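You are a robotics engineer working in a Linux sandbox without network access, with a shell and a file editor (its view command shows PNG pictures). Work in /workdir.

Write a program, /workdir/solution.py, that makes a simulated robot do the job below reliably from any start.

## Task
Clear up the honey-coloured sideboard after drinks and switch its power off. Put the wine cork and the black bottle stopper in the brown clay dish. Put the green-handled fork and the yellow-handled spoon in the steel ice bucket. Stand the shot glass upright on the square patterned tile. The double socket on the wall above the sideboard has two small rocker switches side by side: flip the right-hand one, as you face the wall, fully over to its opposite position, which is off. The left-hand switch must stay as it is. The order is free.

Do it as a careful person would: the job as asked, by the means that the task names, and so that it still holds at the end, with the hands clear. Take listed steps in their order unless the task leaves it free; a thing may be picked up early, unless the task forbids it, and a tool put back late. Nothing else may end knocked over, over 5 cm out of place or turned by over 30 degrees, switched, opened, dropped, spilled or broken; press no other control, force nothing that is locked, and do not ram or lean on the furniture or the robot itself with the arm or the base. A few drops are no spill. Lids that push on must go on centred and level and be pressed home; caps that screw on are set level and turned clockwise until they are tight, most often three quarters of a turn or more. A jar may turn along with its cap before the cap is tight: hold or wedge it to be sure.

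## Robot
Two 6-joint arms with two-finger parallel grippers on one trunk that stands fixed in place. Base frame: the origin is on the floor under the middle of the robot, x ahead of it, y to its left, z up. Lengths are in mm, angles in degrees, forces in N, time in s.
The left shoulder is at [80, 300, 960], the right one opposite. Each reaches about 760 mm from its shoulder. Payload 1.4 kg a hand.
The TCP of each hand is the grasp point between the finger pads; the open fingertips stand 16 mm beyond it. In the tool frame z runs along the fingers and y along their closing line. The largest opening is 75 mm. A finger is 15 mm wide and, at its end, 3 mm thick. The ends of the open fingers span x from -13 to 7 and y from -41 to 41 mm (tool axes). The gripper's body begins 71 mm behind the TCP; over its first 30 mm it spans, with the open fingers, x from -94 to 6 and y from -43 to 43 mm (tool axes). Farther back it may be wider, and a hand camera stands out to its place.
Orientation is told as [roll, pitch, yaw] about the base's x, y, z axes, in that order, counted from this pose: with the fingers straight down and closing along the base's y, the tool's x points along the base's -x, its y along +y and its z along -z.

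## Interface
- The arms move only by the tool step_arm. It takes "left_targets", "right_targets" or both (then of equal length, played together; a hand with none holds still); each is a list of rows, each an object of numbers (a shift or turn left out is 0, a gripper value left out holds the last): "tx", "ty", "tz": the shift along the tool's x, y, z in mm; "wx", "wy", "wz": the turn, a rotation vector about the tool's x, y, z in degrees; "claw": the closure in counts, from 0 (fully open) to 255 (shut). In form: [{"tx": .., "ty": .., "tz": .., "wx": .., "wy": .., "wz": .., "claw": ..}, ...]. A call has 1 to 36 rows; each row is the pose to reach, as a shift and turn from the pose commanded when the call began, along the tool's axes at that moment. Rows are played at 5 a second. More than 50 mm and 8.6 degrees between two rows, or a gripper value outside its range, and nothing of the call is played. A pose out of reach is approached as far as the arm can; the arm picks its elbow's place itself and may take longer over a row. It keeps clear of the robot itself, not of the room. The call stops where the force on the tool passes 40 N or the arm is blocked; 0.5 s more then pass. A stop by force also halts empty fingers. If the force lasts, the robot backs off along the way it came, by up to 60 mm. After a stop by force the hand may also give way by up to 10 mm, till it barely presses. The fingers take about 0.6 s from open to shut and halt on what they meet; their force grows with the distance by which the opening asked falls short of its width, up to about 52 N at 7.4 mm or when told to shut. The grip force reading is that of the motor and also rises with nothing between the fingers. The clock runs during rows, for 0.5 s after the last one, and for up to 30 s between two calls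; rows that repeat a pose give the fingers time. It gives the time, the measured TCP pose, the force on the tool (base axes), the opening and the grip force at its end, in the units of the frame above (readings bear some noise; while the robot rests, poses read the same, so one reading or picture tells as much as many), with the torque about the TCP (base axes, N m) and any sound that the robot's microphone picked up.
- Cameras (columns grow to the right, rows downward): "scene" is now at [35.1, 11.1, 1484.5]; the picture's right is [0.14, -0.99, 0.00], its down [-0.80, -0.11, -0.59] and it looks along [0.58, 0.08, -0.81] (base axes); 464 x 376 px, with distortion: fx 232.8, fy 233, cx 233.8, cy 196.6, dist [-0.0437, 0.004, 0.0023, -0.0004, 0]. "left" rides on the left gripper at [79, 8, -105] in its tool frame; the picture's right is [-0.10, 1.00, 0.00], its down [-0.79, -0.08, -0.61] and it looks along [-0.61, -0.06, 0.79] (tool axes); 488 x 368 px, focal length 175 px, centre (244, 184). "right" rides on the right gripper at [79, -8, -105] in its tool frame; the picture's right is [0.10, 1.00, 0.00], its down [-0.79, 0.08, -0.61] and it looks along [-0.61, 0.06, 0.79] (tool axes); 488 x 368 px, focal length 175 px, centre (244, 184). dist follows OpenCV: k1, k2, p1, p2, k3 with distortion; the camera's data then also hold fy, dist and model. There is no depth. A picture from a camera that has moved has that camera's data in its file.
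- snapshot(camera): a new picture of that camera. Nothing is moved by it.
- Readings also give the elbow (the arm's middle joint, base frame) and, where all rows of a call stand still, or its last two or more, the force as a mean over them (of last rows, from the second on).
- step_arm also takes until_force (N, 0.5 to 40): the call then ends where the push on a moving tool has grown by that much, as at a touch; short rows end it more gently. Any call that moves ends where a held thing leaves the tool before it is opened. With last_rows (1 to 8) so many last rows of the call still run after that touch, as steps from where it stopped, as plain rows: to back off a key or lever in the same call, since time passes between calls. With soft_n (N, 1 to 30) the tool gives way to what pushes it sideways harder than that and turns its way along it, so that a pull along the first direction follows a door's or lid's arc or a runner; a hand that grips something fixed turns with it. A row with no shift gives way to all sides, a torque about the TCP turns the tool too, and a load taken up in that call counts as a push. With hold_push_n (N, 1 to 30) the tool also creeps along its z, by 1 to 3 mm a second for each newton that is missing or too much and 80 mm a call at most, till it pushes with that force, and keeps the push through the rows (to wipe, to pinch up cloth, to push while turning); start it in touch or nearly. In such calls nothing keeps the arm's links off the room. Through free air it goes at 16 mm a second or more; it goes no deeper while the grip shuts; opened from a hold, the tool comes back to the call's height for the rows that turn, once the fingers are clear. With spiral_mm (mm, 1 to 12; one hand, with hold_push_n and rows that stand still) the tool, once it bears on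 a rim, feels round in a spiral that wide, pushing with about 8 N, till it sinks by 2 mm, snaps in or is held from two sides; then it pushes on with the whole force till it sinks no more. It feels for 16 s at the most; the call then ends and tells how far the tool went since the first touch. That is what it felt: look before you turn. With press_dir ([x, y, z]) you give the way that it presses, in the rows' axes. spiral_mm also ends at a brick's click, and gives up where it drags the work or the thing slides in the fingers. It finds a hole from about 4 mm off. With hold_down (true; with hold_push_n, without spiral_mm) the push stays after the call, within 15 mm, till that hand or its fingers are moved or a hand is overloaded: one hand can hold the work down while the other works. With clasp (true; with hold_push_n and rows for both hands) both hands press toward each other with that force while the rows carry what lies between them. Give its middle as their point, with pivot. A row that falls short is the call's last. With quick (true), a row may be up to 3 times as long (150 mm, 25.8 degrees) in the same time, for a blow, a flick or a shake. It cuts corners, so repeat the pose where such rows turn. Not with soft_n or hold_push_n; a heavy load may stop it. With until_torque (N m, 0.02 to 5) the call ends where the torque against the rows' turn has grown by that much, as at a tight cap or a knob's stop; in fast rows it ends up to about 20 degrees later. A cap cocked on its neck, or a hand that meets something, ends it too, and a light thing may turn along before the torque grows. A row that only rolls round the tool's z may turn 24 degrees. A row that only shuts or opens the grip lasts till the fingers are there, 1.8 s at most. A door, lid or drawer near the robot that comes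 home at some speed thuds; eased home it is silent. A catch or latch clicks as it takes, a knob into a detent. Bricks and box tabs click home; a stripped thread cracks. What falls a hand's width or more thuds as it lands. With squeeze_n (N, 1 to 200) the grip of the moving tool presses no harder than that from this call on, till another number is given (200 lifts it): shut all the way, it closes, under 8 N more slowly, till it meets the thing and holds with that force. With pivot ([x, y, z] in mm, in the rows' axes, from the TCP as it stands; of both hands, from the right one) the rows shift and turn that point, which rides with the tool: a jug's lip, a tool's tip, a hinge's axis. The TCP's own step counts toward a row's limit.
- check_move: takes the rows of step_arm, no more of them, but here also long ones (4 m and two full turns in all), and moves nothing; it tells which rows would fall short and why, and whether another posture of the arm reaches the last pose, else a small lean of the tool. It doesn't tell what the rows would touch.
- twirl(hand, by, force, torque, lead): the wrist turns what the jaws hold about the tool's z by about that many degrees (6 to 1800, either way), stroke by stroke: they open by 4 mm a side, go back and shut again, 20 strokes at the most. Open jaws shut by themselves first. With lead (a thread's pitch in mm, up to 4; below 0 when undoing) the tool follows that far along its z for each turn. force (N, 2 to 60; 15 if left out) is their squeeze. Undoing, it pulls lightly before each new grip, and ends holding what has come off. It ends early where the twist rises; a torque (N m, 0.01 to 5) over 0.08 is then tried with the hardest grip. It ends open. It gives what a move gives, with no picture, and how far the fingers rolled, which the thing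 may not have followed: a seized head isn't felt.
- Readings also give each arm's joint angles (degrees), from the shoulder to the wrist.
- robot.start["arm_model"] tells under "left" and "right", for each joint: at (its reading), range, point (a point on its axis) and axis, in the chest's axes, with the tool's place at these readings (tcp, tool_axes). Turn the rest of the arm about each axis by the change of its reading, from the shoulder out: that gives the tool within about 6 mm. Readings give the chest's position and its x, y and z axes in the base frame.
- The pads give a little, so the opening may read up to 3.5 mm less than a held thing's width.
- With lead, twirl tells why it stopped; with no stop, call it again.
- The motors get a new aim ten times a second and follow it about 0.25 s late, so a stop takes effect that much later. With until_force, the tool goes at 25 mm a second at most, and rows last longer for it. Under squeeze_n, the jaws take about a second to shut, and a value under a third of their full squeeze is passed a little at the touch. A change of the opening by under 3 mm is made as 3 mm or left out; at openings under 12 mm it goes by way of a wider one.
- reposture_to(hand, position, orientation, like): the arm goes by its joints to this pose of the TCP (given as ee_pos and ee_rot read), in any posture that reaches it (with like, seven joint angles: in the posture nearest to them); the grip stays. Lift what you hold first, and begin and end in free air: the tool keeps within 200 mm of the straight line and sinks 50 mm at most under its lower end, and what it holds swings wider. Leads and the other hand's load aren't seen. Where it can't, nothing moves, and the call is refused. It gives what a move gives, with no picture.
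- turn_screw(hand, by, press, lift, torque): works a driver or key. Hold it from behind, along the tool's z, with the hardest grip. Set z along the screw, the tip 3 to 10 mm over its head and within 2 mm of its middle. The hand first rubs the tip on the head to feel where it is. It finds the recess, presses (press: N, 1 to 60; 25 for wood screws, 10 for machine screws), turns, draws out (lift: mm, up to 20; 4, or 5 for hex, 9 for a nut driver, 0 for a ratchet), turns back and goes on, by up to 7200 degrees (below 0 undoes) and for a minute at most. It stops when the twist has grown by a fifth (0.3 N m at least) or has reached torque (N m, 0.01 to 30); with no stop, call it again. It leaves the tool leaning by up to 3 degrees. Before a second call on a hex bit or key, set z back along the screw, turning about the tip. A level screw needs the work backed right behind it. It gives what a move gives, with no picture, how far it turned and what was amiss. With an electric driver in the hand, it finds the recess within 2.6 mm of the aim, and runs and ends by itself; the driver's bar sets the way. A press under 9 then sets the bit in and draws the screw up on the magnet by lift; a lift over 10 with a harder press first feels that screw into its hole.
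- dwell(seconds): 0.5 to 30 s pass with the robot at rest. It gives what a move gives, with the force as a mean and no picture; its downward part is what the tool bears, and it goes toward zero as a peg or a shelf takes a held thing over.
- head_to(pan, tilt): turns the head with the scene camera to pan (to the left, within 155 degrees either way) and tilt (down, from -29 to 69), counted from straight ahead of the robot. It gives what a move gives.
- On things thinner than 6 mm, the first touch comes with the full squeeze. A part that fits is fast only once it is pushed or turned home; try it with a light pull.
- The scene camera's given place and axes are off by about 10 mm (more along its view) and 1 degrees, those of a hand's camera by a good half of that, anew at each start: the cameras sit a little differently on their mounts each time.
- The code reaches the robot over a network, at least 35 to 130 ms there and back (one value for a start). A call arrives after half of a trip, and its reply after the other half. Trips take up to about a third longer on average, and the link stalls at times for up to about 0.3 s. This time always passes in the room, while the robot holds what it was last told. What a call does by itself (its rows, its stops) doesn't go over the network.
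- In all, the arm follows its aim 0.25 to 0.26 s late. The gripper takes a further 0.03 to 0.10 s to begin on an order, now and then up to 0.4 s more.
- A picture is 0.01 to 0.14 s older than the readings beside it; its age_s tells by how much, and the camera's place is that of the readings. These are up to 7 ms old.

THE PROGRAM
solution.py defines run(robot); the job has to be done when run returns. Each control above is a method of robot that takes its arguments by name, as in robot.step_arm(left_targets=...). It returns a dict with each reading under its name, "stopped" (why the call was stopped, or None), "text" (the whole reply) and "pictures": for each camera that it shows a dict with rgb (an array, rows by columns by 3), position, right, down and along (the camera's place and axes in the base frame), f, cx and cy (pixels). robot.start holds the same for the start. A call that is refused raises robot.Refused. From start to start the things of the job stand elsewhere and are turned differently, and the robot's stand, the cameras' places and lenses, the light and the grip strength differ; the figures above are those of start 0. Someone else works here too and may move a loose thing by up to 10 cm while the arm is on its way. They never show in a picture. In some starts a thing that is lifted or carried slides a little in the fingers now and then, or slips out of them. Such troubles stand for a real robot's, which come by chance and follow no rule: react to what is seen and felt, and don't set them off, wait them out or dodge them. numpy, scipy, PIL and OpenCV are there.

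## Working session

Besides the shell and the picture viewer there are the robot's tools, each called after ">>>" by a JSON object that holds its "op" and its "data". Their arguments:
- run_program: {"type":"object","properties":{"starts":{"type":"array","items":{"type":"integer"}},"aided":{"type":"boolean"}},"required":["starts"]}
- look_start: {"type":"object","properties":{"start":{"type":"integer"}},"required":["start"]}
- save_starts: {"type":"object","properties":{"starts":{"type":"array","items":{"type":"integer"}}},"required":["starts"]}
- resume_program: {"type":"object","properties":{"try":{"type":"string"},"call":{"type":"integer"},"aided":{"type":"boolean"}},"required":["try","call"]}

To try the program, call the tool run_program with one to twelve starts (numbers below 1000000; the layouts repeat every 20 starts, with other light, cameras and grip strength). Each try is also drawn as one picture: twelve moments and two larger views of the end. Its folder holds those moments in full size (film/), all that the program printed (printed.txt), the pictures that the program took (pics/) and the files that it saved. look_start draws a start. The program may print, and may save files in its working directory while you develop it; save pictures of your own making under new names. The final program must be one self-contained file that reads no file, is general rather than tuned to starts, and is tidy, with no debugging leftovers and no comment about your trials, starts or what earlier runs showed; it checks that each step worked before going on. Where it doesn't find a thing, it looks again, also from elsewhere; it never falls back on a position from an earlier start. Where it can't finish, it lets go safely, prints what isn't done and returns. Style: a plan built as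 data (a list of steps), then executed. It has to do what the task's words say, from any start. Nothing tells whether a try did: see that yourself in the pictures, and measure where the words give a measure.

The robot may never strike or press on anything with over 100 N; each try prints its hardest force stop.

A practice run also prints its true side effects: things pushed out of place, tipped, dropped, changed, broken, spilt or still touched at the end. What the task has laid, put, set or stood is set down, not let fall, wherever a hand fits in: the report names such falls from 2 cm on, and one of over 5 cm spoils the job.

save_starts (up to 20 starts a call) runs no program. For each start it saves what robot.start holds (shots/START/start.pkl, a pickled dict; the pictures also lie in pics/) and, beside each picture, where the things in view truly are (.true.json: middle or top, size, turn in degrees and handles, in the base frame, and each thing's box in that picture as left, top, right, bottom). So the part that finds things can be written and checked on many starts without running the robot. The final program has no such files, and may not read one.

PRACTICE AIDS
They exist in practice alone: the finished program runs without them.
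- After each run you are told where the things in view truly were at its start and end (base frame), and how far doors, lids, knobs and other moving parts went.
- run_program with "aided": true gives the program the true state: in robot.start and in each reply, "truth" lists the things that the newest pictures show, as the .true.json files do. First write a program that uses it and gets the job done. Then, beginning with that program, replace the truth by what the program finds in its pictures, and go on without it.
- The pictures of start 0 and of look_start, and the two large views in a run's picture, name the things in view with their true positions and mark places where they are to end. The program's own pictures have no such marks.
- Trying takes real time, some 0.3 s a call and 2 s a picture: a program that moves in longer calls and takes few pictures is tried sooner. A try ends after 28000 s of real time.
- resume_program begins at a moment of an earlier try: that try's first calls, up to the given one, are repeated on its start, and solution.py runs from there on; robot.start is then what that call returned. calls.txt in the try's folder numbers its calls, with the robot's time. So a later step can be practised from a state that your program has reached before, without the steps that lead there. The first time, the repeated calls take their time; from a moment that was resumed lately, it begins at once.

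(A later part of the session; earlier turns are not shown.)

View /workdir/view/sc0.png

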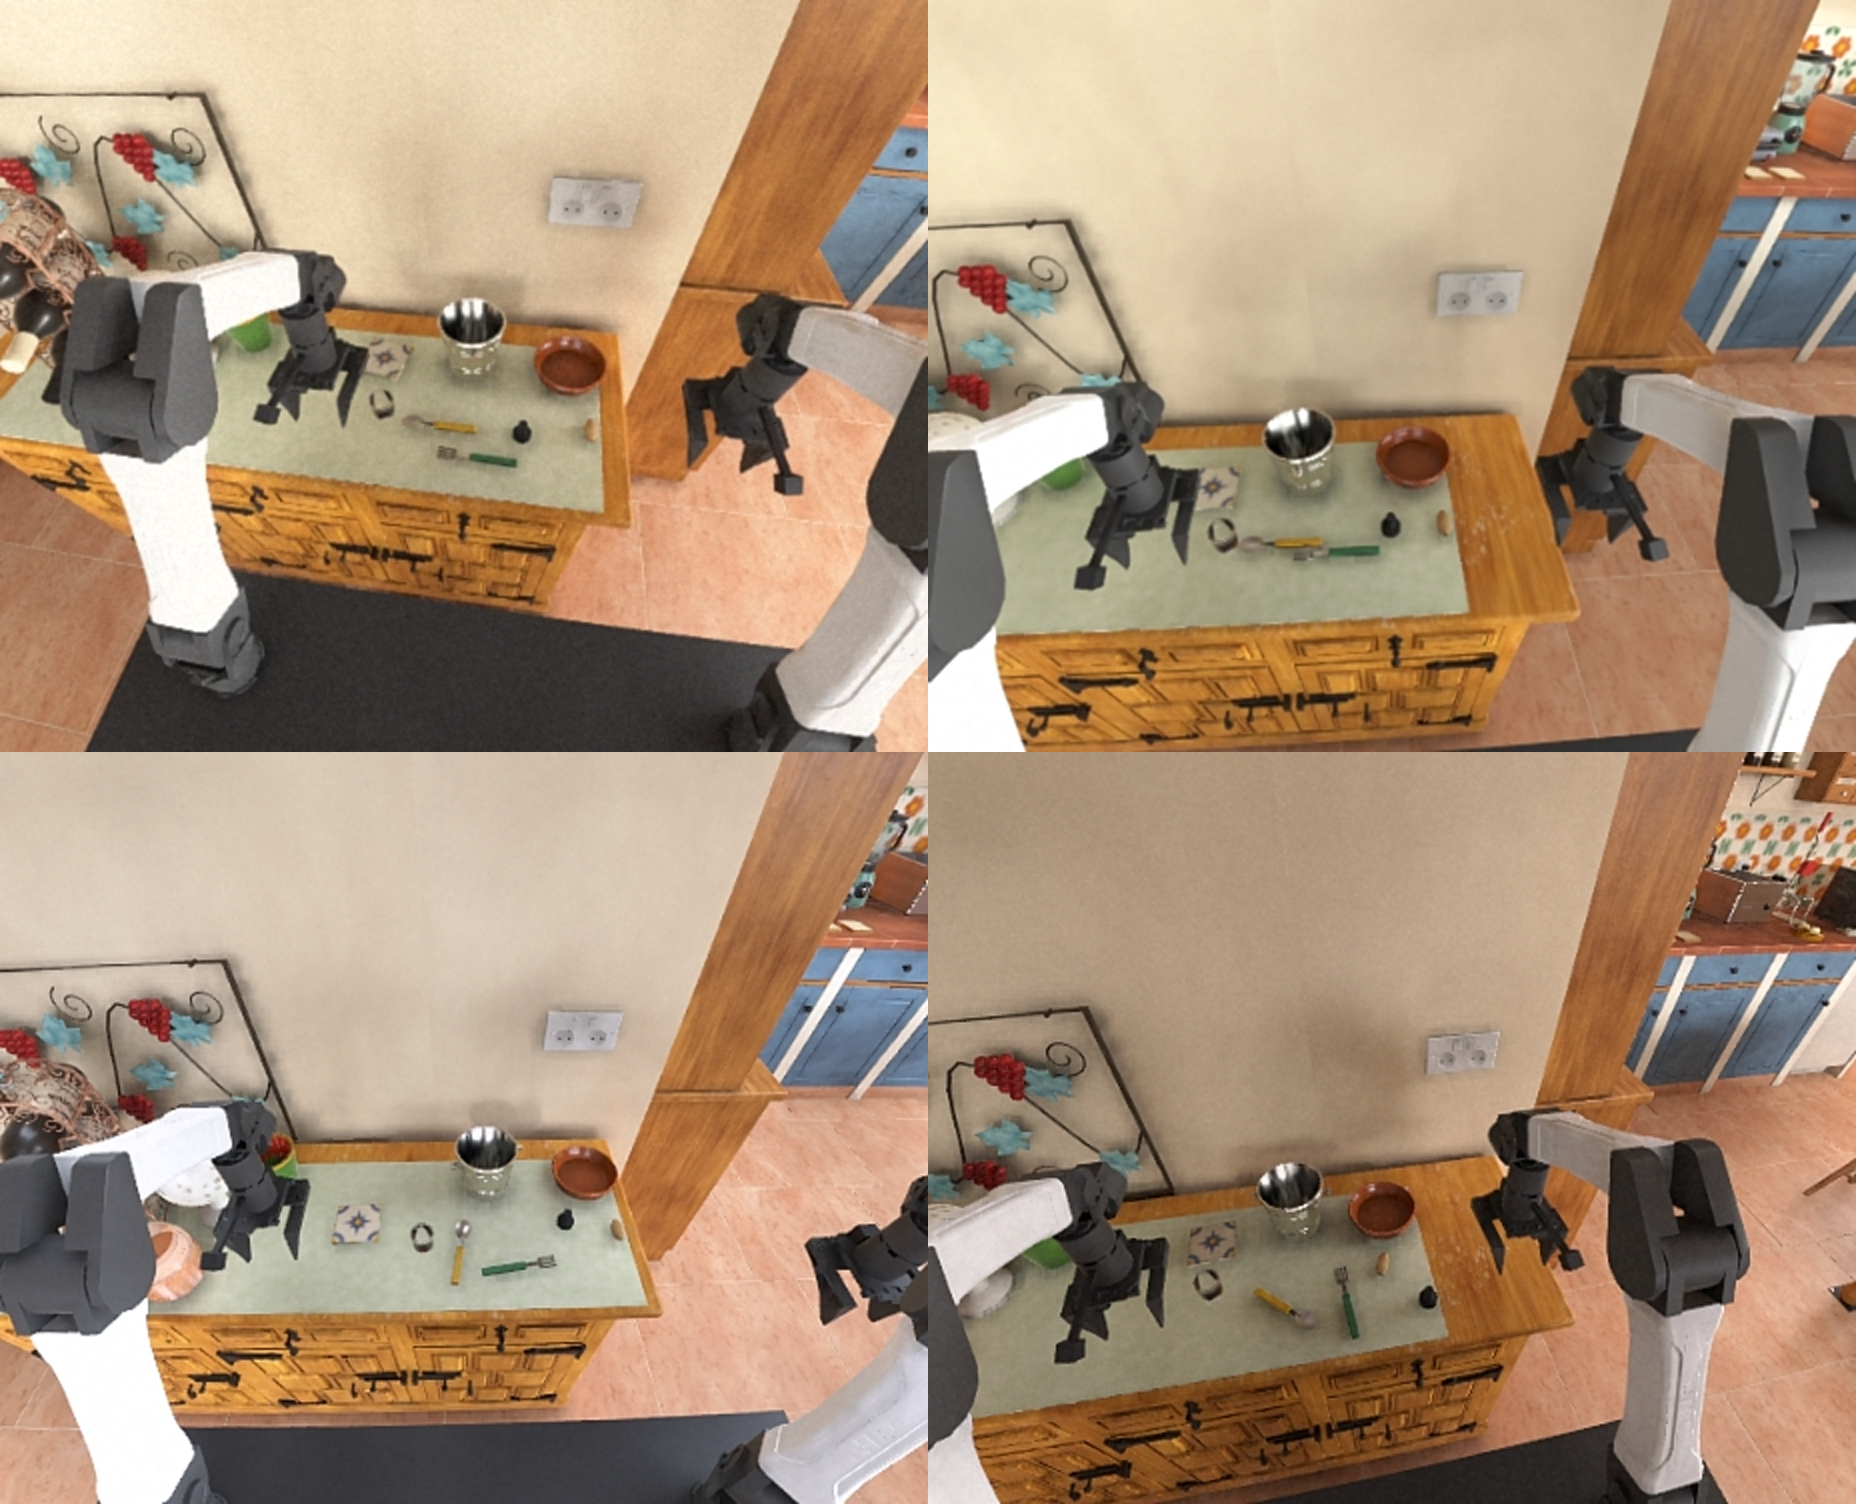

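View /workdir/view/sc4.png

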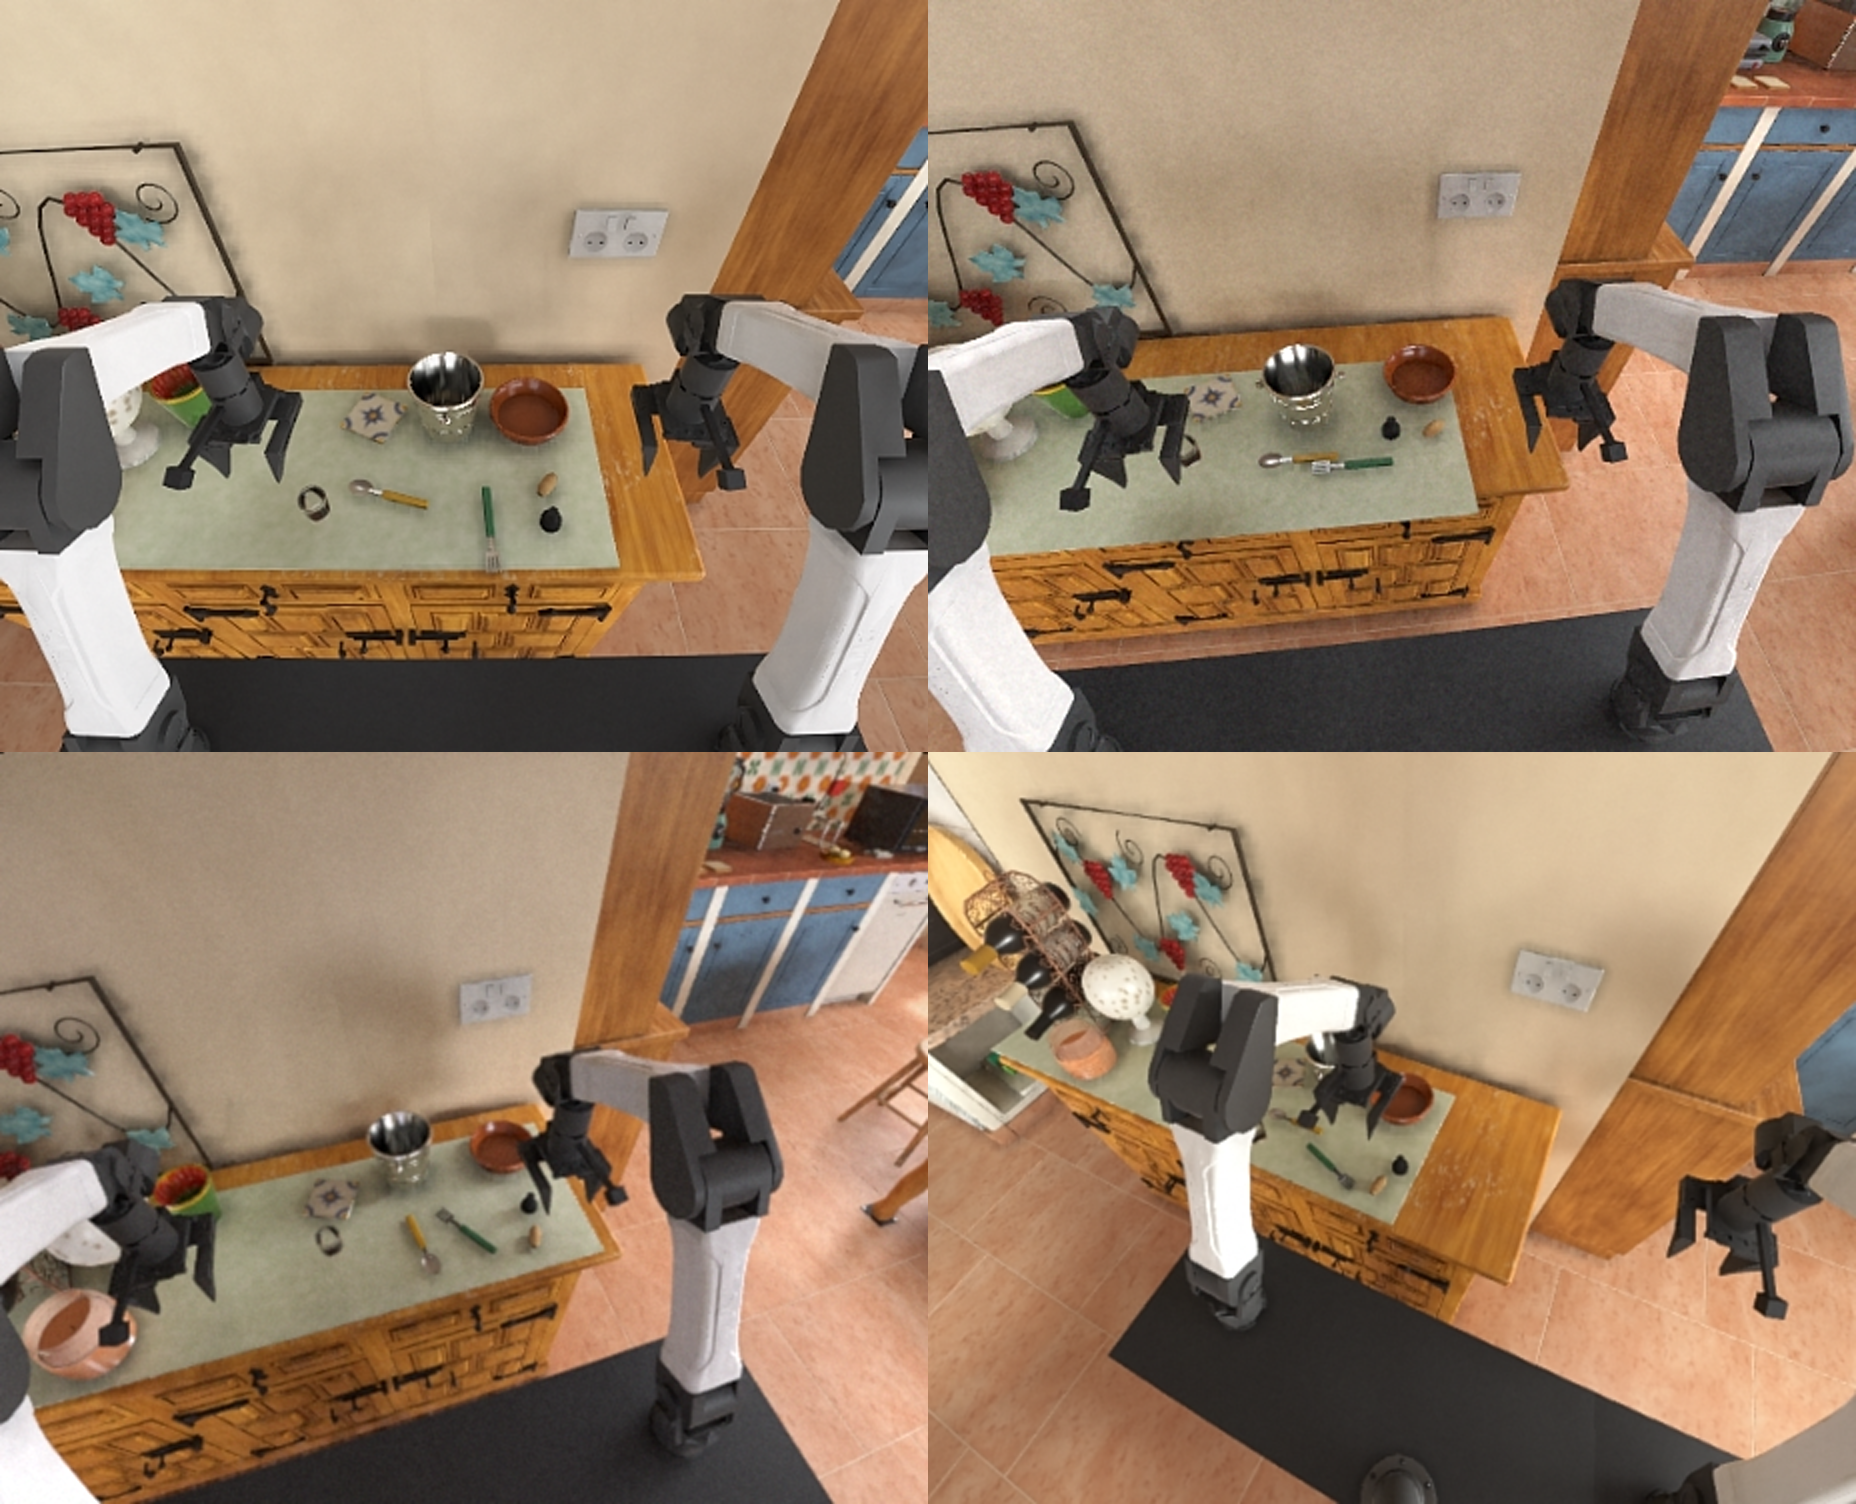

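View /workdir/view/sc16.png

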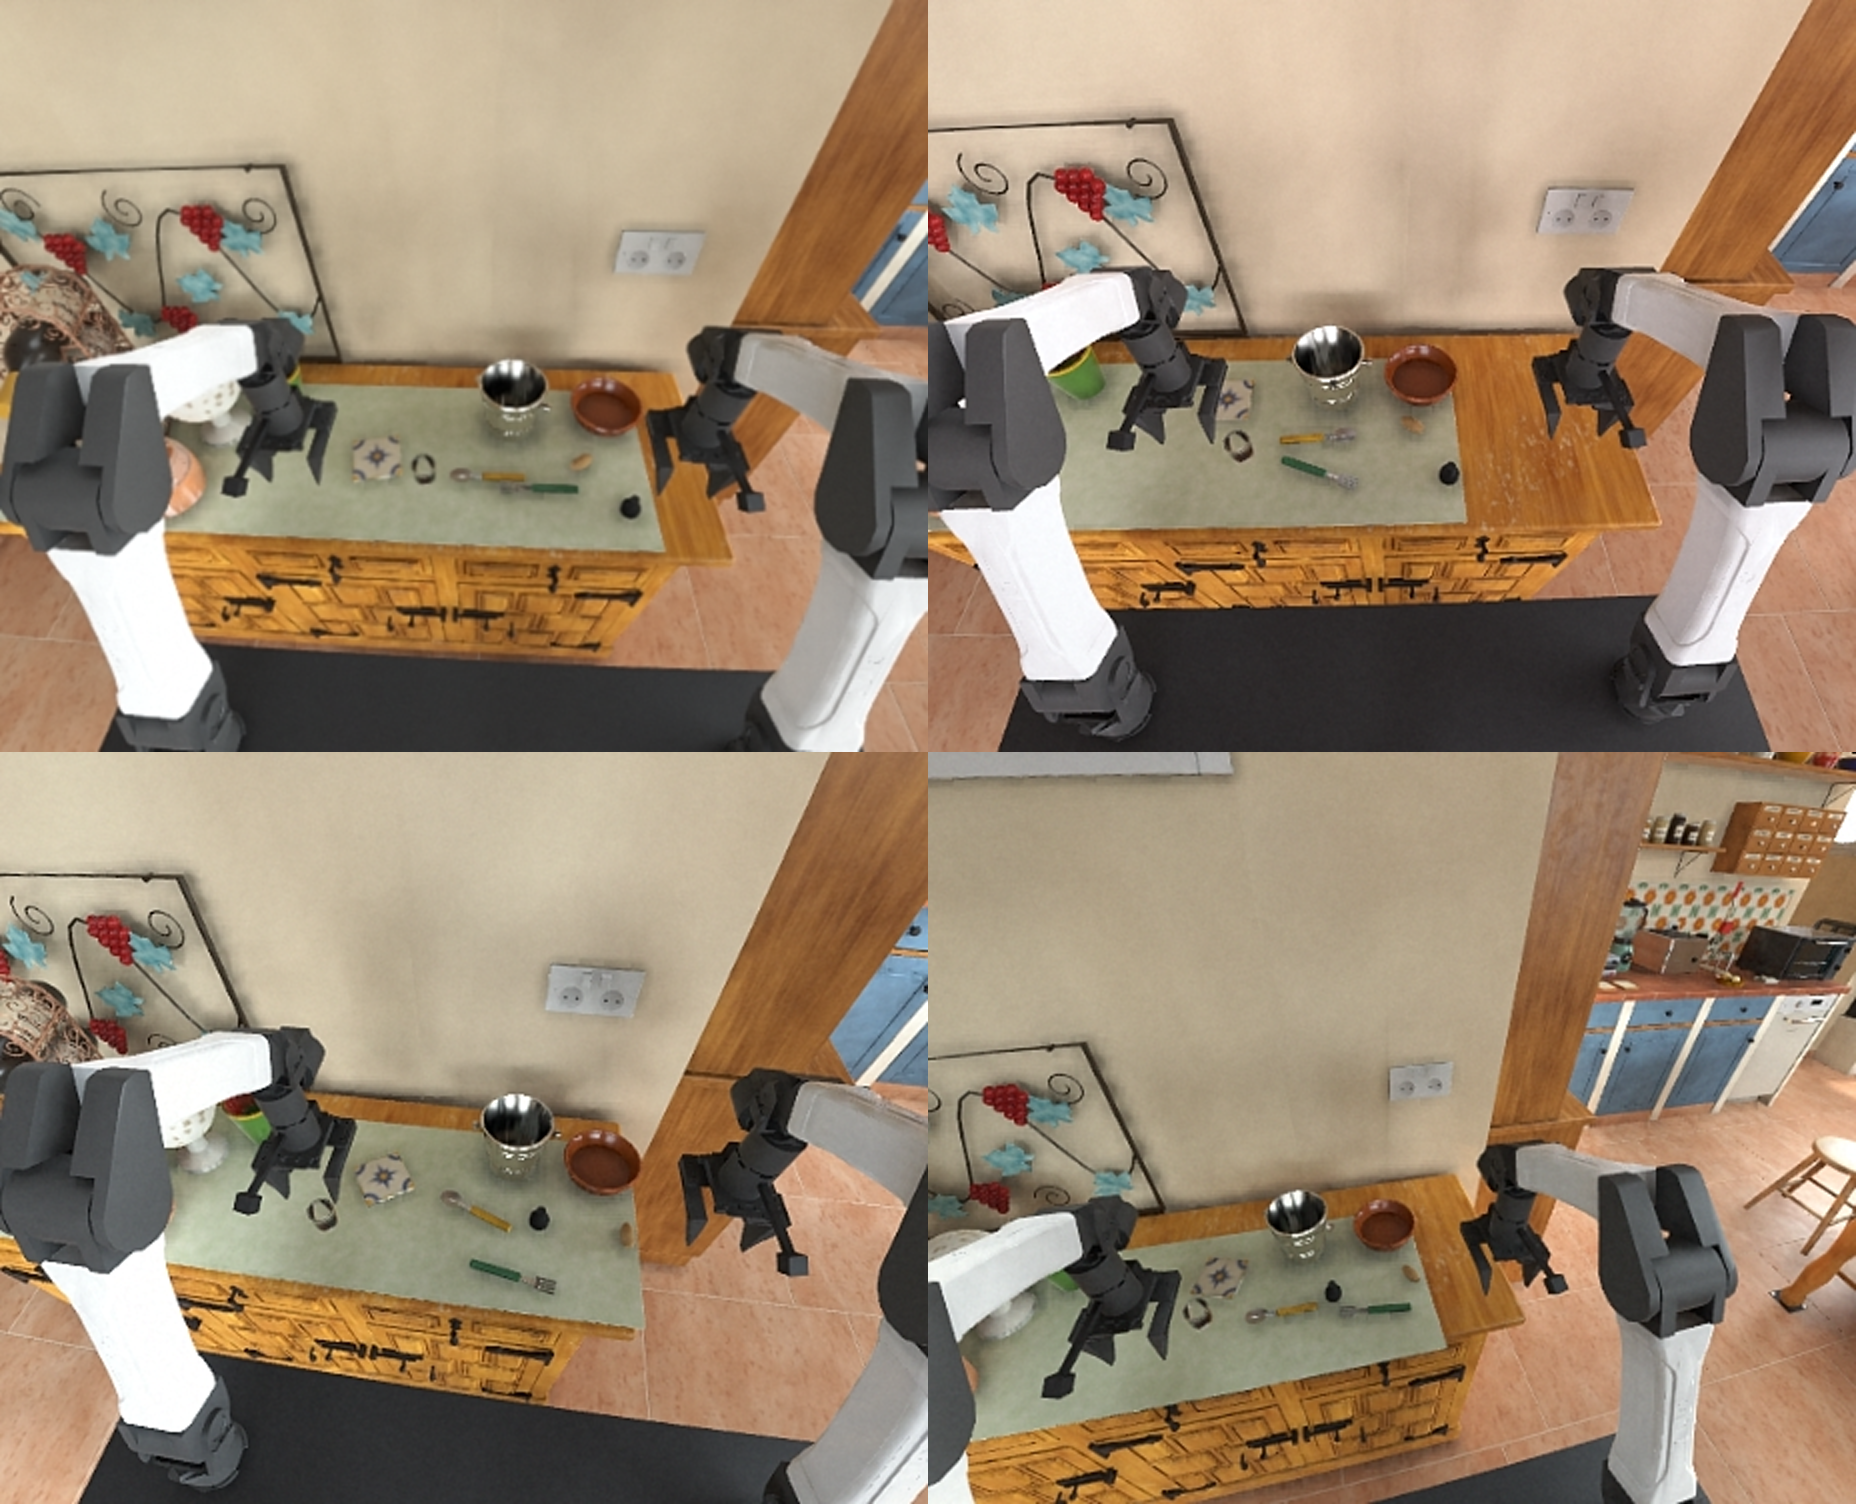

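```bash
cd /workdir
cat > dev/boxpose.py <<'E'
import json,pickle,numpy as np
from scipy.optimize import least_squares
from scipy.spatial.transform import Rotation as Rot
def corners(t):
    c=np.array(t['centre']);s=np.array(t['size'])/2
    R=Rot.from_euler('z',t['yaw'],degrees=True).as_matrix()
    k=np.array([[a,b,d] for a in(-1,1) for b in(-1,1) for d in(-1,1)])*s
    return c+k@R.T
def proj(P,pos,R,p):
    q=(P-pos)@R
    x=q[:,0]/q[:,2];y=q[:,1]/q[:,2]
    if 'dist' in p:
        k1,k2,p1,p2,k3=p['dist'];r=x*x+y*y;g=1+k1*r+k2*r*r
        x,y=x*g+2*p1*x*y+p2*(r+2*x*x),y*g+p1*(r+2*y*y)+2*p2*x*y
    return np.c_[p['f']*x+p['cx'],p.get('fy',p['f'])*y+p['cy']]
if __name__=='__main__':
  for s in (0,3):
    d=pickle.load(open(f'shots/{s}/start.pkl','rb'))
    for c in ('scene','left','right'):
        p=d['pictures'][c];R=np.c_[p['right'],p['down'],p['along']]
        for t in json.load(open(f'shots/{s}/pics/000_{c}.true.json'))['things']:
            if 'size' in t:
                uv=proj(corners(t),p['position'],R,p)
                print(s,c,t['name'],t['box'],np.r_[uv.min(0),uv.max(0)].round(1))
E
python3 dev/boxpose.py; python3 -c "
import cv2,numpy as np
ims=[cv2.resize(cv2.imread(f'shots/{s}/pics/000_{c}.png'),(976,736),interpolation=cv2.INTER_CUBIC) for s,c in ((3,'left'),(7,'left'),(6,'right'),(15,'right'))]
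cv2.imwrite(f'view/a.png',np.vstack([np.hstack(ims[:2]),np.hstack(ims[2:])]))
"
```

```text
0 scene wine cork [292, 209, 299, 221] [290.1 206.2 297.4 220.6]
0 scene clay cazuela [266, 168, 303, 198] [263.9 163.7 302.8 200.1]
0 scene bottle stopper [256, 210, 266, 222] [252.5 204.1 267.  221.4]
0 scene tapas fork [218, 223, 259, 234] [216.6 220.3 257.5 233.1]
0 scene ice bucket [218, 149, 253, 190] [218.5 144.  251.6 194.6]
0 scene coffee spoon [201, 208, 238, 217] [200.2 204.5 236.8 216.4]
0 scene shot glass [184, 194, 197, 212] [180.1 190.  198.9 211.7]
0 scene tile coaster [182, 168, 207, 190] [175.6 165.5 205.3 187.9]
0 scene green table protector [-13, 161, 302, 256] [-17.6 149.3 299.6 254.6]
0 scene red painted cup [113, 156, 137, 176] [ 98.9 139.5 141.6 177.3]
0 scene ceramic globe lantern [64, 135, 111, 184] [ 35.  122.4 119.9 193. ]
0 left wine cork [0, 222, 5, 235] [-27.4 198.   22.1 225.7]
0 left clay cazuela [18, 245, 104, 292] [  7.2 227.7 124.4 279.7]
0 left bottle stopper [24, 195, 66, 225] [ 23.3 182.4  74.3 221.3]
0 left tapas fork [17, 158, 123, 179] [ 20.4 150.4 127.5 172.9]
0 left ice bucket [87, 273, 159, 332] [ 68.7 215.7 198.4 320.5]
0 left coffee spoon [98, 183, 179, 203] [ 98.3 175.4 185.1 199. ]
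0 left shot glass [199, 180, 219, 224] [186.7 173.2 223.6 221.7]
0 left tile coaster [217, 224, 264, 254] [217.1 218.7 263.8 249.5]
0 left green table protector [0, 50, 488, 274] [-115.1   -9.8 1031.3  263.6]
0 left red painted cup [369, 217, 460, 293] [346.9 210.  469.4 293.8]
0 left ceramic globe lantern [420, 173, 488, 293] [ 392.2  161.7 1010.9  378.9]
0 right wine cork [321, 185, 340, 209] [321.6 185.2 350.6 214.9]
0 right clay cazuela [336, 223, 359, 247] [285.5 221.8 382.  276.6]
0 right bottle stopper [389, 182, 424, 210] [394.4 181.4 440.8 220.5]
0 right tapas fork [428, 157, 488, 176] [429.9 155.7 533.7 182.2]
0 right ice bucket [376, 231, 487, 311] [368.7 227.1 533.8 324.8]
0 right coffee spoon [441, 190, 488, 201] [446.2 190.1 537.3 211.5]Traceback (most recent call last):
  File "/workdir/dev/boxpose.py", line 24, in <module>
    print(s,c,t['name'],t['box'],np.r_[uv.min(0),uv.max(0)].round(1))
                        ~^^^^^^^
KeyError: 'box'
```

View /workdir/view/a.png

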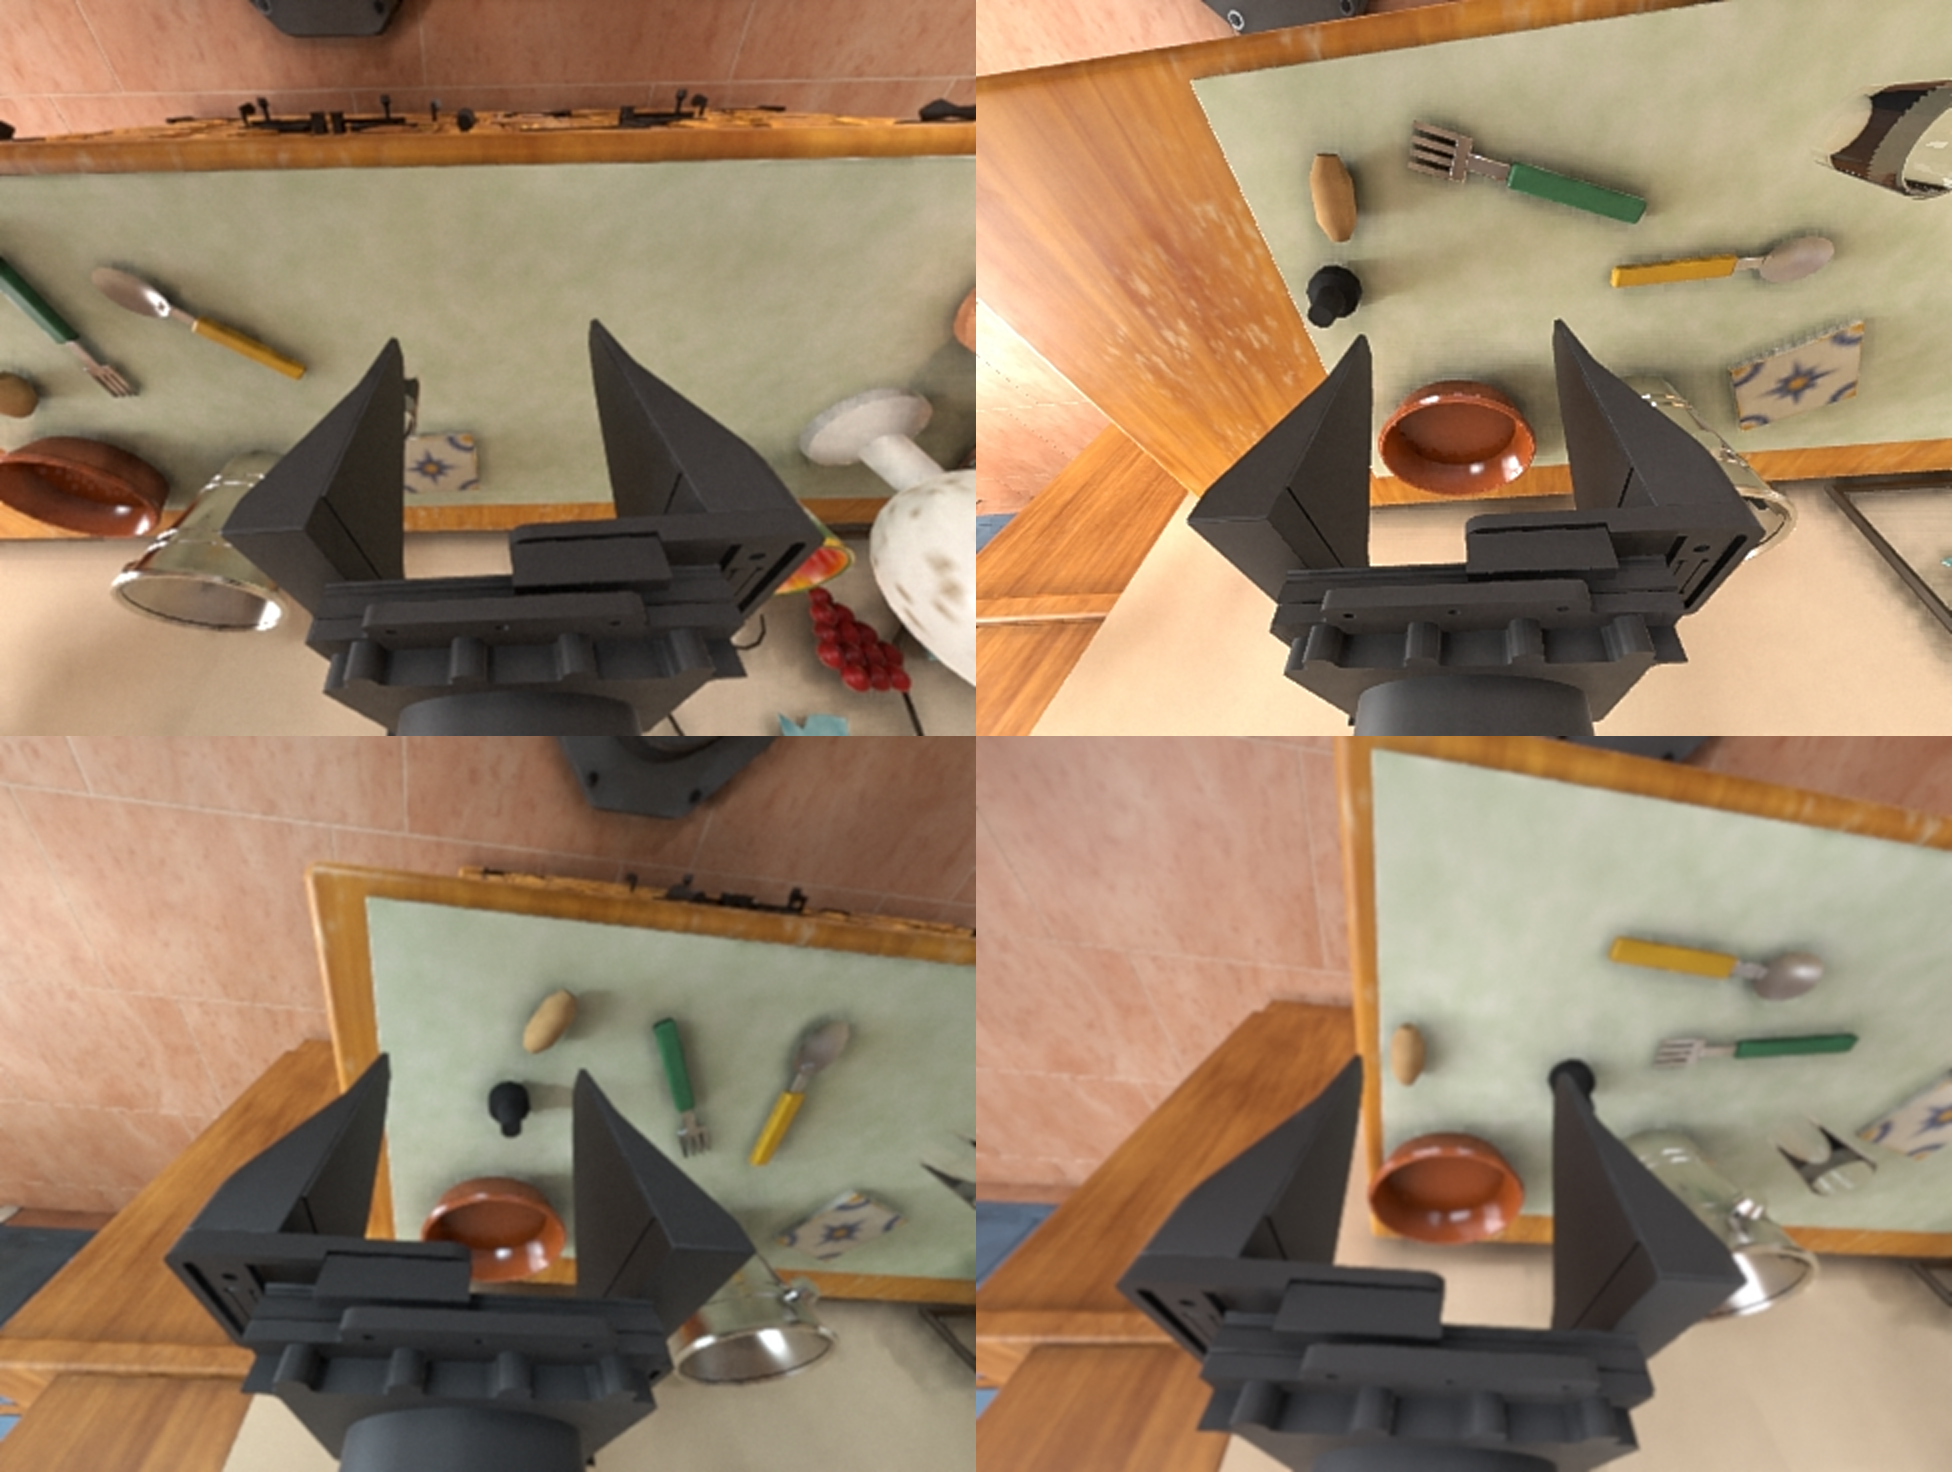

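```bash
cd /workdir; cat > solution.py <<'E'
import time, pickle, os
import numpy as np
def show(tag, r, t0):
    print('==', tag, 'real', round(time.time()-t0,2), 'keys', [k for k in r if not k.startswith(('left_','right_'))], 'pics', list(r.get('pictures',{})))
    print(r['text'])
def run(robot):
    print(os.getcwd(), os.listdir('.'), [a for a in dir(robot) if not a.startswith('_')])
    t0=time.time(); r=robot.check_move(left_targets=[{'tz':-50}]); show('check',r,t0)
    t0=time.time(); r=robot.check_move(left_targets=[{'tx':-200},{'tx':-500}]); show('check',r,t0)
    t0=time.time(); r=robot.step_arm(left_targets=[{'tz':-30},{'tz':-60}]); show('up',r,t0)
    t0=time.time(); r=robot.dwell(seconds=1); show('dwell',r,t0)
    t0=time.time(); r=robot.snapshot(camera='left'); show('snap',r,t0)
    t0=time.time(); r=robot.head_to(pan=0,tilt=55); show('head',r,t0)
    t0=time.time(); r=robot.step_arm(left_targets=[{'claw':255}]); show('shut',r,t0)
    t0=time.time(); r=robot.snapshot(camera='left'); show('snap',r,t0)
    t0=time.time(); r=robot.step_arm(left_targets=[{'tz':40*i} for i in range(1,5)]+[{'tz':160+i*5} for i in range(1,7)],until_force=6); show('down',r,t0)
    t0=time.time(); r=robot.dwell(seconds=1); show('dwell',r,t0)
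    t0=time.time(); r=robot.check_move(left_targets=[{'tz':-50}]); show('check',r,t0)
    t0=time.time(); r=robot.step_arm(left_targets=[{'tz':-30},{'tz':-60}]); show('up',r,t0)
    print(r.get('truth'))
E
```

```text
(no output)
```

>>> {"op": "run_program", "data": {"starts": [0], "aided": true}}

```text
start 0: the program ran to its end; ended at 10 s after 12 calls; force stops 0; side effects: none; picture: runs/002_start0/film.png
truly, at the start (base frame, mm): wine cork middle [500.0, -142.0, 774.0], turned 0.0 degrees; clay cazuela middle [640.0, -102.0, 780.0], turned 0.0 degrees; bottle stopper middle [480.0, -20.0, 783.0], turned 131.0 degrees; tapas fork middle [423.0, 53.0, 767.0], turned 88.0 degrees; ice bucket middle [638.0, 91.0, 822.0], turned 9.0 degrees; coffee spoon middle [480.0, 128.0, 767.0], turned 90.0 degrees; shot glass middle [491.0, 235.0, 791.0], turned -105.0 degrees; tile coaster middle [626.0, 269.0, 767.0], turned -10.0 degrees; fourth socket switch middle [779.0, -115.0, 1067.0], turned to 7.0 degrees (shut -7.0, open 7.0); third socket switch middle [779.0, -85.0, 1067.0], turned to -7.0 degrees (shut -7.0, open 7.0); green table protector middle [526.0, 433.0, 761.0], turned 0.0 degrees; bar drawer middle [508.0, 480.0, 623.0], slid to 0.0 (shut 0.0, open 291.0); red painted cup middle [645.0, 558.0, 813.0], turned 0.0 degrees; picnic drawer middle [508.0, 70.0, 623.0], slid to 0.0 (shut 0.0, open 291.0); ceramic globe lantern middle [575.0, 663.0, 868.0], turned 0.0 degrees
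truly, at the end (base frame, mm): wine cork middle [500.0, -142.0, 774.0], turned 0.0 degrees; clay cazuela middle [640.0, -102.0, 780.0], turned 0.0 degrees; bottle stopper middle [480.0, -20.0, 783.0], turned 131.0 degrees; tapas fork middle [423.0, 53.0, 767.0], turned 88.0 degrees; ice bucket middle [638.0, 91.0, 822.0], turned 9.0 degrees; coffee spoon middle [480.0, 128.0, 767.0], turned 90.0 degrees; shot glass middle [491.0, 235.0, 791.0], turned -105.0 degrees; tile coaster middle [626.0, 269.0, 767.0], turned -10.0 degrees; fourth socket switch middle [779.0, -115.0, 1067.0], turned to 7.0 degrees (shut -7.0, open 7.0); third socket switch middle [779.0, -85.0, 1067.0], turned to -7.0 degrees (shut -7.0, open 7.0); green table protector middle [526.0, 433.0, 761.0], turned 0.0 degrees; red painted cup middle [645.0, 558.0, 813.0], turned 0.0 degrees; ceramic globe lantern middle [575.0, 663.0, 868.0], turned 0.0 degrees; bar drawer middle [508.0, 480.0, 623.0], slid to 0.0 (shut 0.0, open 291.0); citronella candle middle [428.0, 703.0, 816.0], turned 0.0 degrees
truly, parts that move: fourth socket switch turns from -7 (shut) to 7 (open) degrees: 7 at the start, 7 to 7 on the way, 7 at the end; third socket switch turns from -7 (shut) to 7 (open) degrees: -7 at the start, -7 to -7 on the way, -7 at the end; bar drawer slides from 0 (shut) to 291 (open) mm: 0 at the start, 0 to 0 on the way, 0 at the end; picnic drawer slides from 0 (shut) to 291 (open) mm: 0 at the start, 0 to 0 on the way, 0 at the end
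tool's z of: [120.0, -120.0]
chest position: [0.1, -0.0, 960.1]
chest axes: [[1.0, 0.0, 0.0], [0.0, 1.0, 0.0], [0.0, 0.0, 1.0]]
head pan, tilt: [-0.1, 55.0]
[{'name': 'wine cork', 'centre': [500.0, -142.0, 774.0], 'size': [44.0, 21.0, 23.0], 'yaw': 0.0, 'tilt': 0, 'foot_top_z': [763.0, 786.0]}, {'name': 'clay cazuela', 'centre': [640.0, -102.0, 780.0], 'size': [140.0, 140.0, 33.0], 'yaw': 0.0, 'tilt': 0, 'foot_top_z': [763.0, 796.0]}, {'name': 'bottle stopper', 'centre': [480.0, -20.0, 783.0], 'size': [34.0, 34.0, 40.0], 'yaw': 131.0, 'tilt': 0, 'foot_top_z': [763.0, 803.0]}, {'name': 'tapas fork', 'centre': [423.0, 53.0, 767.0], 'size': [140.0, 22.0, 9.0], 'yaw': 88.0, 'tilt': 0, 'foot_top_z': [763.0, 772.0]}, {'name': 'ice bucket', 'centre': [638.0, 91.0, 822.0], 'size': [152.0, 114.0, 118.0], 'yaw': 9.0, 'tilt': 0, 'foot_top_z': [763.0, 881.0]}, {'name': 'coffee spoon', 'centre': [480.0, 128.0, 767.0], 'size': [130.0, 28.0, 9.0], 'yaw': 90.0, 'tilt': 0, 'foot_top_z': [763.0, 772.0]}, {'name': 'shot glass', 'centre': [491.0, 235.0, 791.0], 'size': [44.0, 44.0, 55.0], 'yaw': -105.0, 'tilt': 0, 'foot_top_z': [763.0, 818.0]}, {'name': 'tile coaster', 'centre': [626.0, 269.0, 767.0], 'size': [90.0, 90.0, 8.0], 'yaw': -10.0, 'tilt': 0, 'foot_top_z': [763.0, 771.0]}, {'name': 'fourth socket switch', 'centre': [779.0, -115.0, 1067.0], 'handles': [[778.0, -115.0, 1059.0]], 'moves': 'turns', 'axis': [0.0, -1.0, 0.0], 'pivot': [780.0, -115.0, 1067.0], 'now': 7.0, 'shut_open': [-7.0, 7.0]}, {'name': 'third socket switch', 'centre': [779.0, -85.0, 1067.0], 'handles': [[776.0, -85.0, 1060.0]], 'moves': 'turns', 'axis': [0.0, -1.0, 0.0], 'pivot': [780.0, -85.0, 1067.0], 'now': -7.0, 'shut_open': [-7.0, 7.0]}, {'name': 'green table protector', 'centre': [526.0, 433.0, 761.0], 'size':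 [348.0, 1190.0, 3.0], 'yaw': 0.0, 'tilt': 0, 'foot_top_z': [760.0, 763.0]}, {'name': 'red painted cup', 'centre': [645.0, 558.0, 813.0], 'size': [104.0, 99.0, 101.0], 'yaw': 0.0, 'tilt': 0, 'foot_top_z': [763.0, 864.0]}, {'name': 'ceramic globe lantern', 'centre': [575.0, 663.0, 868.0], 'size': [149.0, 149.0, 209.0], 'yaw': 0.0, 'tilt': 0, 'foot_top_z': [763.0, 972.0]}, {'name': 'bar drawer', 'centre': [508.0, 480.0, 623.0], 'handles': [[338.0, 480.0, 624.0]], 'moves': 'slides', 'axis': [-1.0, 0.0, 0.0], 'now': 0.0, 'shut_open': [0.0, 291.0]}, {'name': 'citronella candle', 'centre': [428.0, 703.0, 816.0], 'size': [114.0, 111.0, 106.0], 'yaw': 0.0, 'tilt': 0, 'foot_top_z': [763.0, 869.0]}]
```

```bash
cd /workdir; ls runs/002_start0 runs/002_start0/*/; grep -v -E "^(right_|chest|head pan|\[\{)" runs/002_start0/printed.txt | cut -c1-420; cat runs/002_start0/calls.txt | cut -c1-200
```

```text
runs/002_start0:
calls.txt
film
film.png
pics
printed.txt
solution.py

runs/002_start0/film/:
00_0s.png
01_0s.png
02_0s.png
03_5s.png
04_5s.png
05_5s.png
06_5s.png
07_5s.png
08_5s.png
09_10s.png
10_10s.png
11_10s.png

runs/002_start0/pics/:
000_left.json
000_left.png
000_right.json
000_right.png
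000_scene.json
000_scene.png
005_left.json
005_left.png
009_left.json
009_left.png
/workdir/runs/002_start0 ['.link', 'solution.py', 'printed.txt', 'pics'] ['Refused', 'start']
== check real 0.22 keys ['stopped', 'text', 'every row is in reach', 'truth', 'pictures'] pics []
every row is in reach
== check real 0.3 keys ['stopped', 'text', 'left hand would fall short', 'truth', 'pictures'] pics []
left hand would fall short: row 1, 2 (row 1: joint 4 at its end (1 is at the shoulder); short by 77.0 mm and 0.0 degrees; no clear posture reaches the last pose from here)
== up real 1.56 keys ['stopped', 'text', 't', "left joints allow a turn about the tool's z of", 'chest position', 'chest axes', 'head pan, tilt', 'truth', 'pictures'] pics []
t: 1.2
left_ee_pos: [395.5, 300.2, 938.5]
left_ee_rot: [0.5, 0.6, -0.5]
left_force: [-4.3, 0.3, -2.3]
left_wrist_torque: [-0.03, -0.03, 0.02]
left_opening: 75.1
left_finger_force: 0.0
left_joint angles: [0.3, 24.8, 0.0, 83.8, 72.0, 90.5, -0.2]
left_elbow: [190.9, 298.9, 1199.9]
left joints allow a turn about the tool's z of: [120.0, -120.0]
== dwell real 2.1 keys ['stopped', 'text', 't', 'chest position', 'chest axes', 'head pan, tilt', 'truth', 'pictures'] pics []
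t: 2.8
left_ee_pos: [395.5, 300.1, 938.7]
left_ee_rot: [0.5, 0.6, -0.5]
left_force: [0.1, -0.4, -2.0]
left_mean force: [-0.44, -0.15, -2.03]
left_wrist_torque: [-0.01, -0.02, 0.02]
left_opening: 75.1
left_finger_force: 0.0
left_joint angles: [0.3, 24.8, 0.0, 83.8, 72.0, 90.5, -0.2]
left_elbow: [190.9, 298.9, 1199.9]
== snap real 0.52 keys ['stopped', 'text', 'taken', 'truth', 'pictures'] pics ['left']
taken
== head real 1.83 keys ['stopped', 'text', 't', 'chest position', 'chest axes', 'head pan, tilt', 'truth', 'pictures'] pics []
t: 4.2
left_ee_pos: [395.5, 300.1, 938.7]
left_ee_rot: [0.5, 0.6, -0.5]
left_force: [-1.9, -0.6, -2.0]
left_wrist_torque: [-0.01, -0.06, 0.02]
left_opening: 75.1
left_finger_force: 0.1
left_joint angles: [0.3, 24.8, 0.0, 83.8, 72.0, 90.5, -0.2]
left_elbow: [190.9, 298.9, 1199.9]
== shut real 2.08 keys ['stopped', 'text', 't', "left joints allow a turn about the tool's z of", 'chest position', 'chest axes', 'head pan, tilt', 'truth', 'pictures'] pics []
t: 5.4
left_ee_pos: [395.7, 300.0, 938.7]
left_ee_rot: [0.5, 0.5, -0.5]
left_force: [0.6, 0.2, -2.1]
left_mean force: [1.33, -0.15, -1.54]
left_wrist_torque: [0.01, 0.04, -0.02]
left_opening: 0.0
left_finger_force: 39.7
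left_joint angles: [0.3, 24.8, 0.0, 83.8, 72.0, 90.5, -0.2]
left_elbow: [190.9, 298.9, 1199.9]
left joints allow a turn about the tool's z of: [120.0, -120.0]
== snap real 0.74 keys ['stopped', 'text', 'taken', 'truth', 'pictures'] pics ['left']
taken
== down real 2.13 keys ['stopped', 'text', 't', "left joints allow a turn about the tool's z of", 'chest position', 'chest axes', 'head pan, tilt', 'stopped in row 1 (left hand)', 'truth', 'pictures'] pics []
t: 6.8
left_ee_pos: [396.9, 299.7, 933.0]
left_ee_rot: [0.5, 0.2, -0.6]
left_force: [-0.2, 0.1, -0.4]
left_wrist_torque: [0.0, 0.02, 0.02]
left_opening: 0.0
left_finger_force: 40.3
left_joint angles: [0.3, 24.8, 0.0, 85.0, 70.4, 90.5, -0.2]
left_elbow: [190.9, 298.9, 1199.9]
left joints allow a turn about the tool's z of: [120.0, -120.0]
stopped in row 1 (left hand): the force on the tool changed by as much as was asked; the commanded pose now lies on the row's line, as far along as the tool got
== dwell real 2.14 keys ['stopped', 'text', 't', 'chest position', 'chest axes', 'head pan, tilt', 'truth', 'pictures'] pics []
t: 8.4
left_ee_pos: [396.8, 299.6, 933.0]
left_ee_rot: [0.5, 0.2, -0.6]
left_force: [-0.8, -0.7, -0.5]
left_mean force: [0.17, -0.11, -0.56]
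left_wrist_torque: [0.0, 0.0, -0.01]
left_opening: 0.0
left_finger_force: 39.8
left_joint angles: [0.3, 24.8, 0.0, 85.0, 70.4, 90.5, -0.2]
left_elbow: [190.9, 298.9, 1199.9]
== check real 0.22 keys ['stopped', 'text', 'every row is in reach', 'truth', 'pictures'] pics []
every row is in reach
== up real 1.51 keys ['stopped', 'text', 't', "left joints allow a turn about the tool's z of", 'chest position', 'chest axes', 'head pan, tilt', 'truth', 'pictures'] pics []
t: 9.5
left_ee_pos: [396.1, 299.9, 995.6]
left_ee_rot: [0.5, -0.1, -0.5]
left_force: [-5.0, -0.7, -2.7]
left_wrist_torque: [0.0, -0.03, 0.02]
left_opening: 0.0
left_finger_force: 39.6
left_joint angles: [0.3, 24.6, 0.0, 71.0, 84.3, 90.5, -0.2]
left_elbow: [190.0, 299.1, 1200.1]
left joints allow a turn about the tool's z of: [120.0, -120.0]
1 0.1 s check_move
2 0.2 s check_move
3 1.2 s step_arm
4 2.8 s dwell
5 2.9 s snapshot
6 4.2 s head_to
7 5.4 s step_arm
8 5.5 s snapshot
9 6.8 s step_arm
10 8.4 s dwell
11 8.5 s check_move
12 9.5 s step_arm
```

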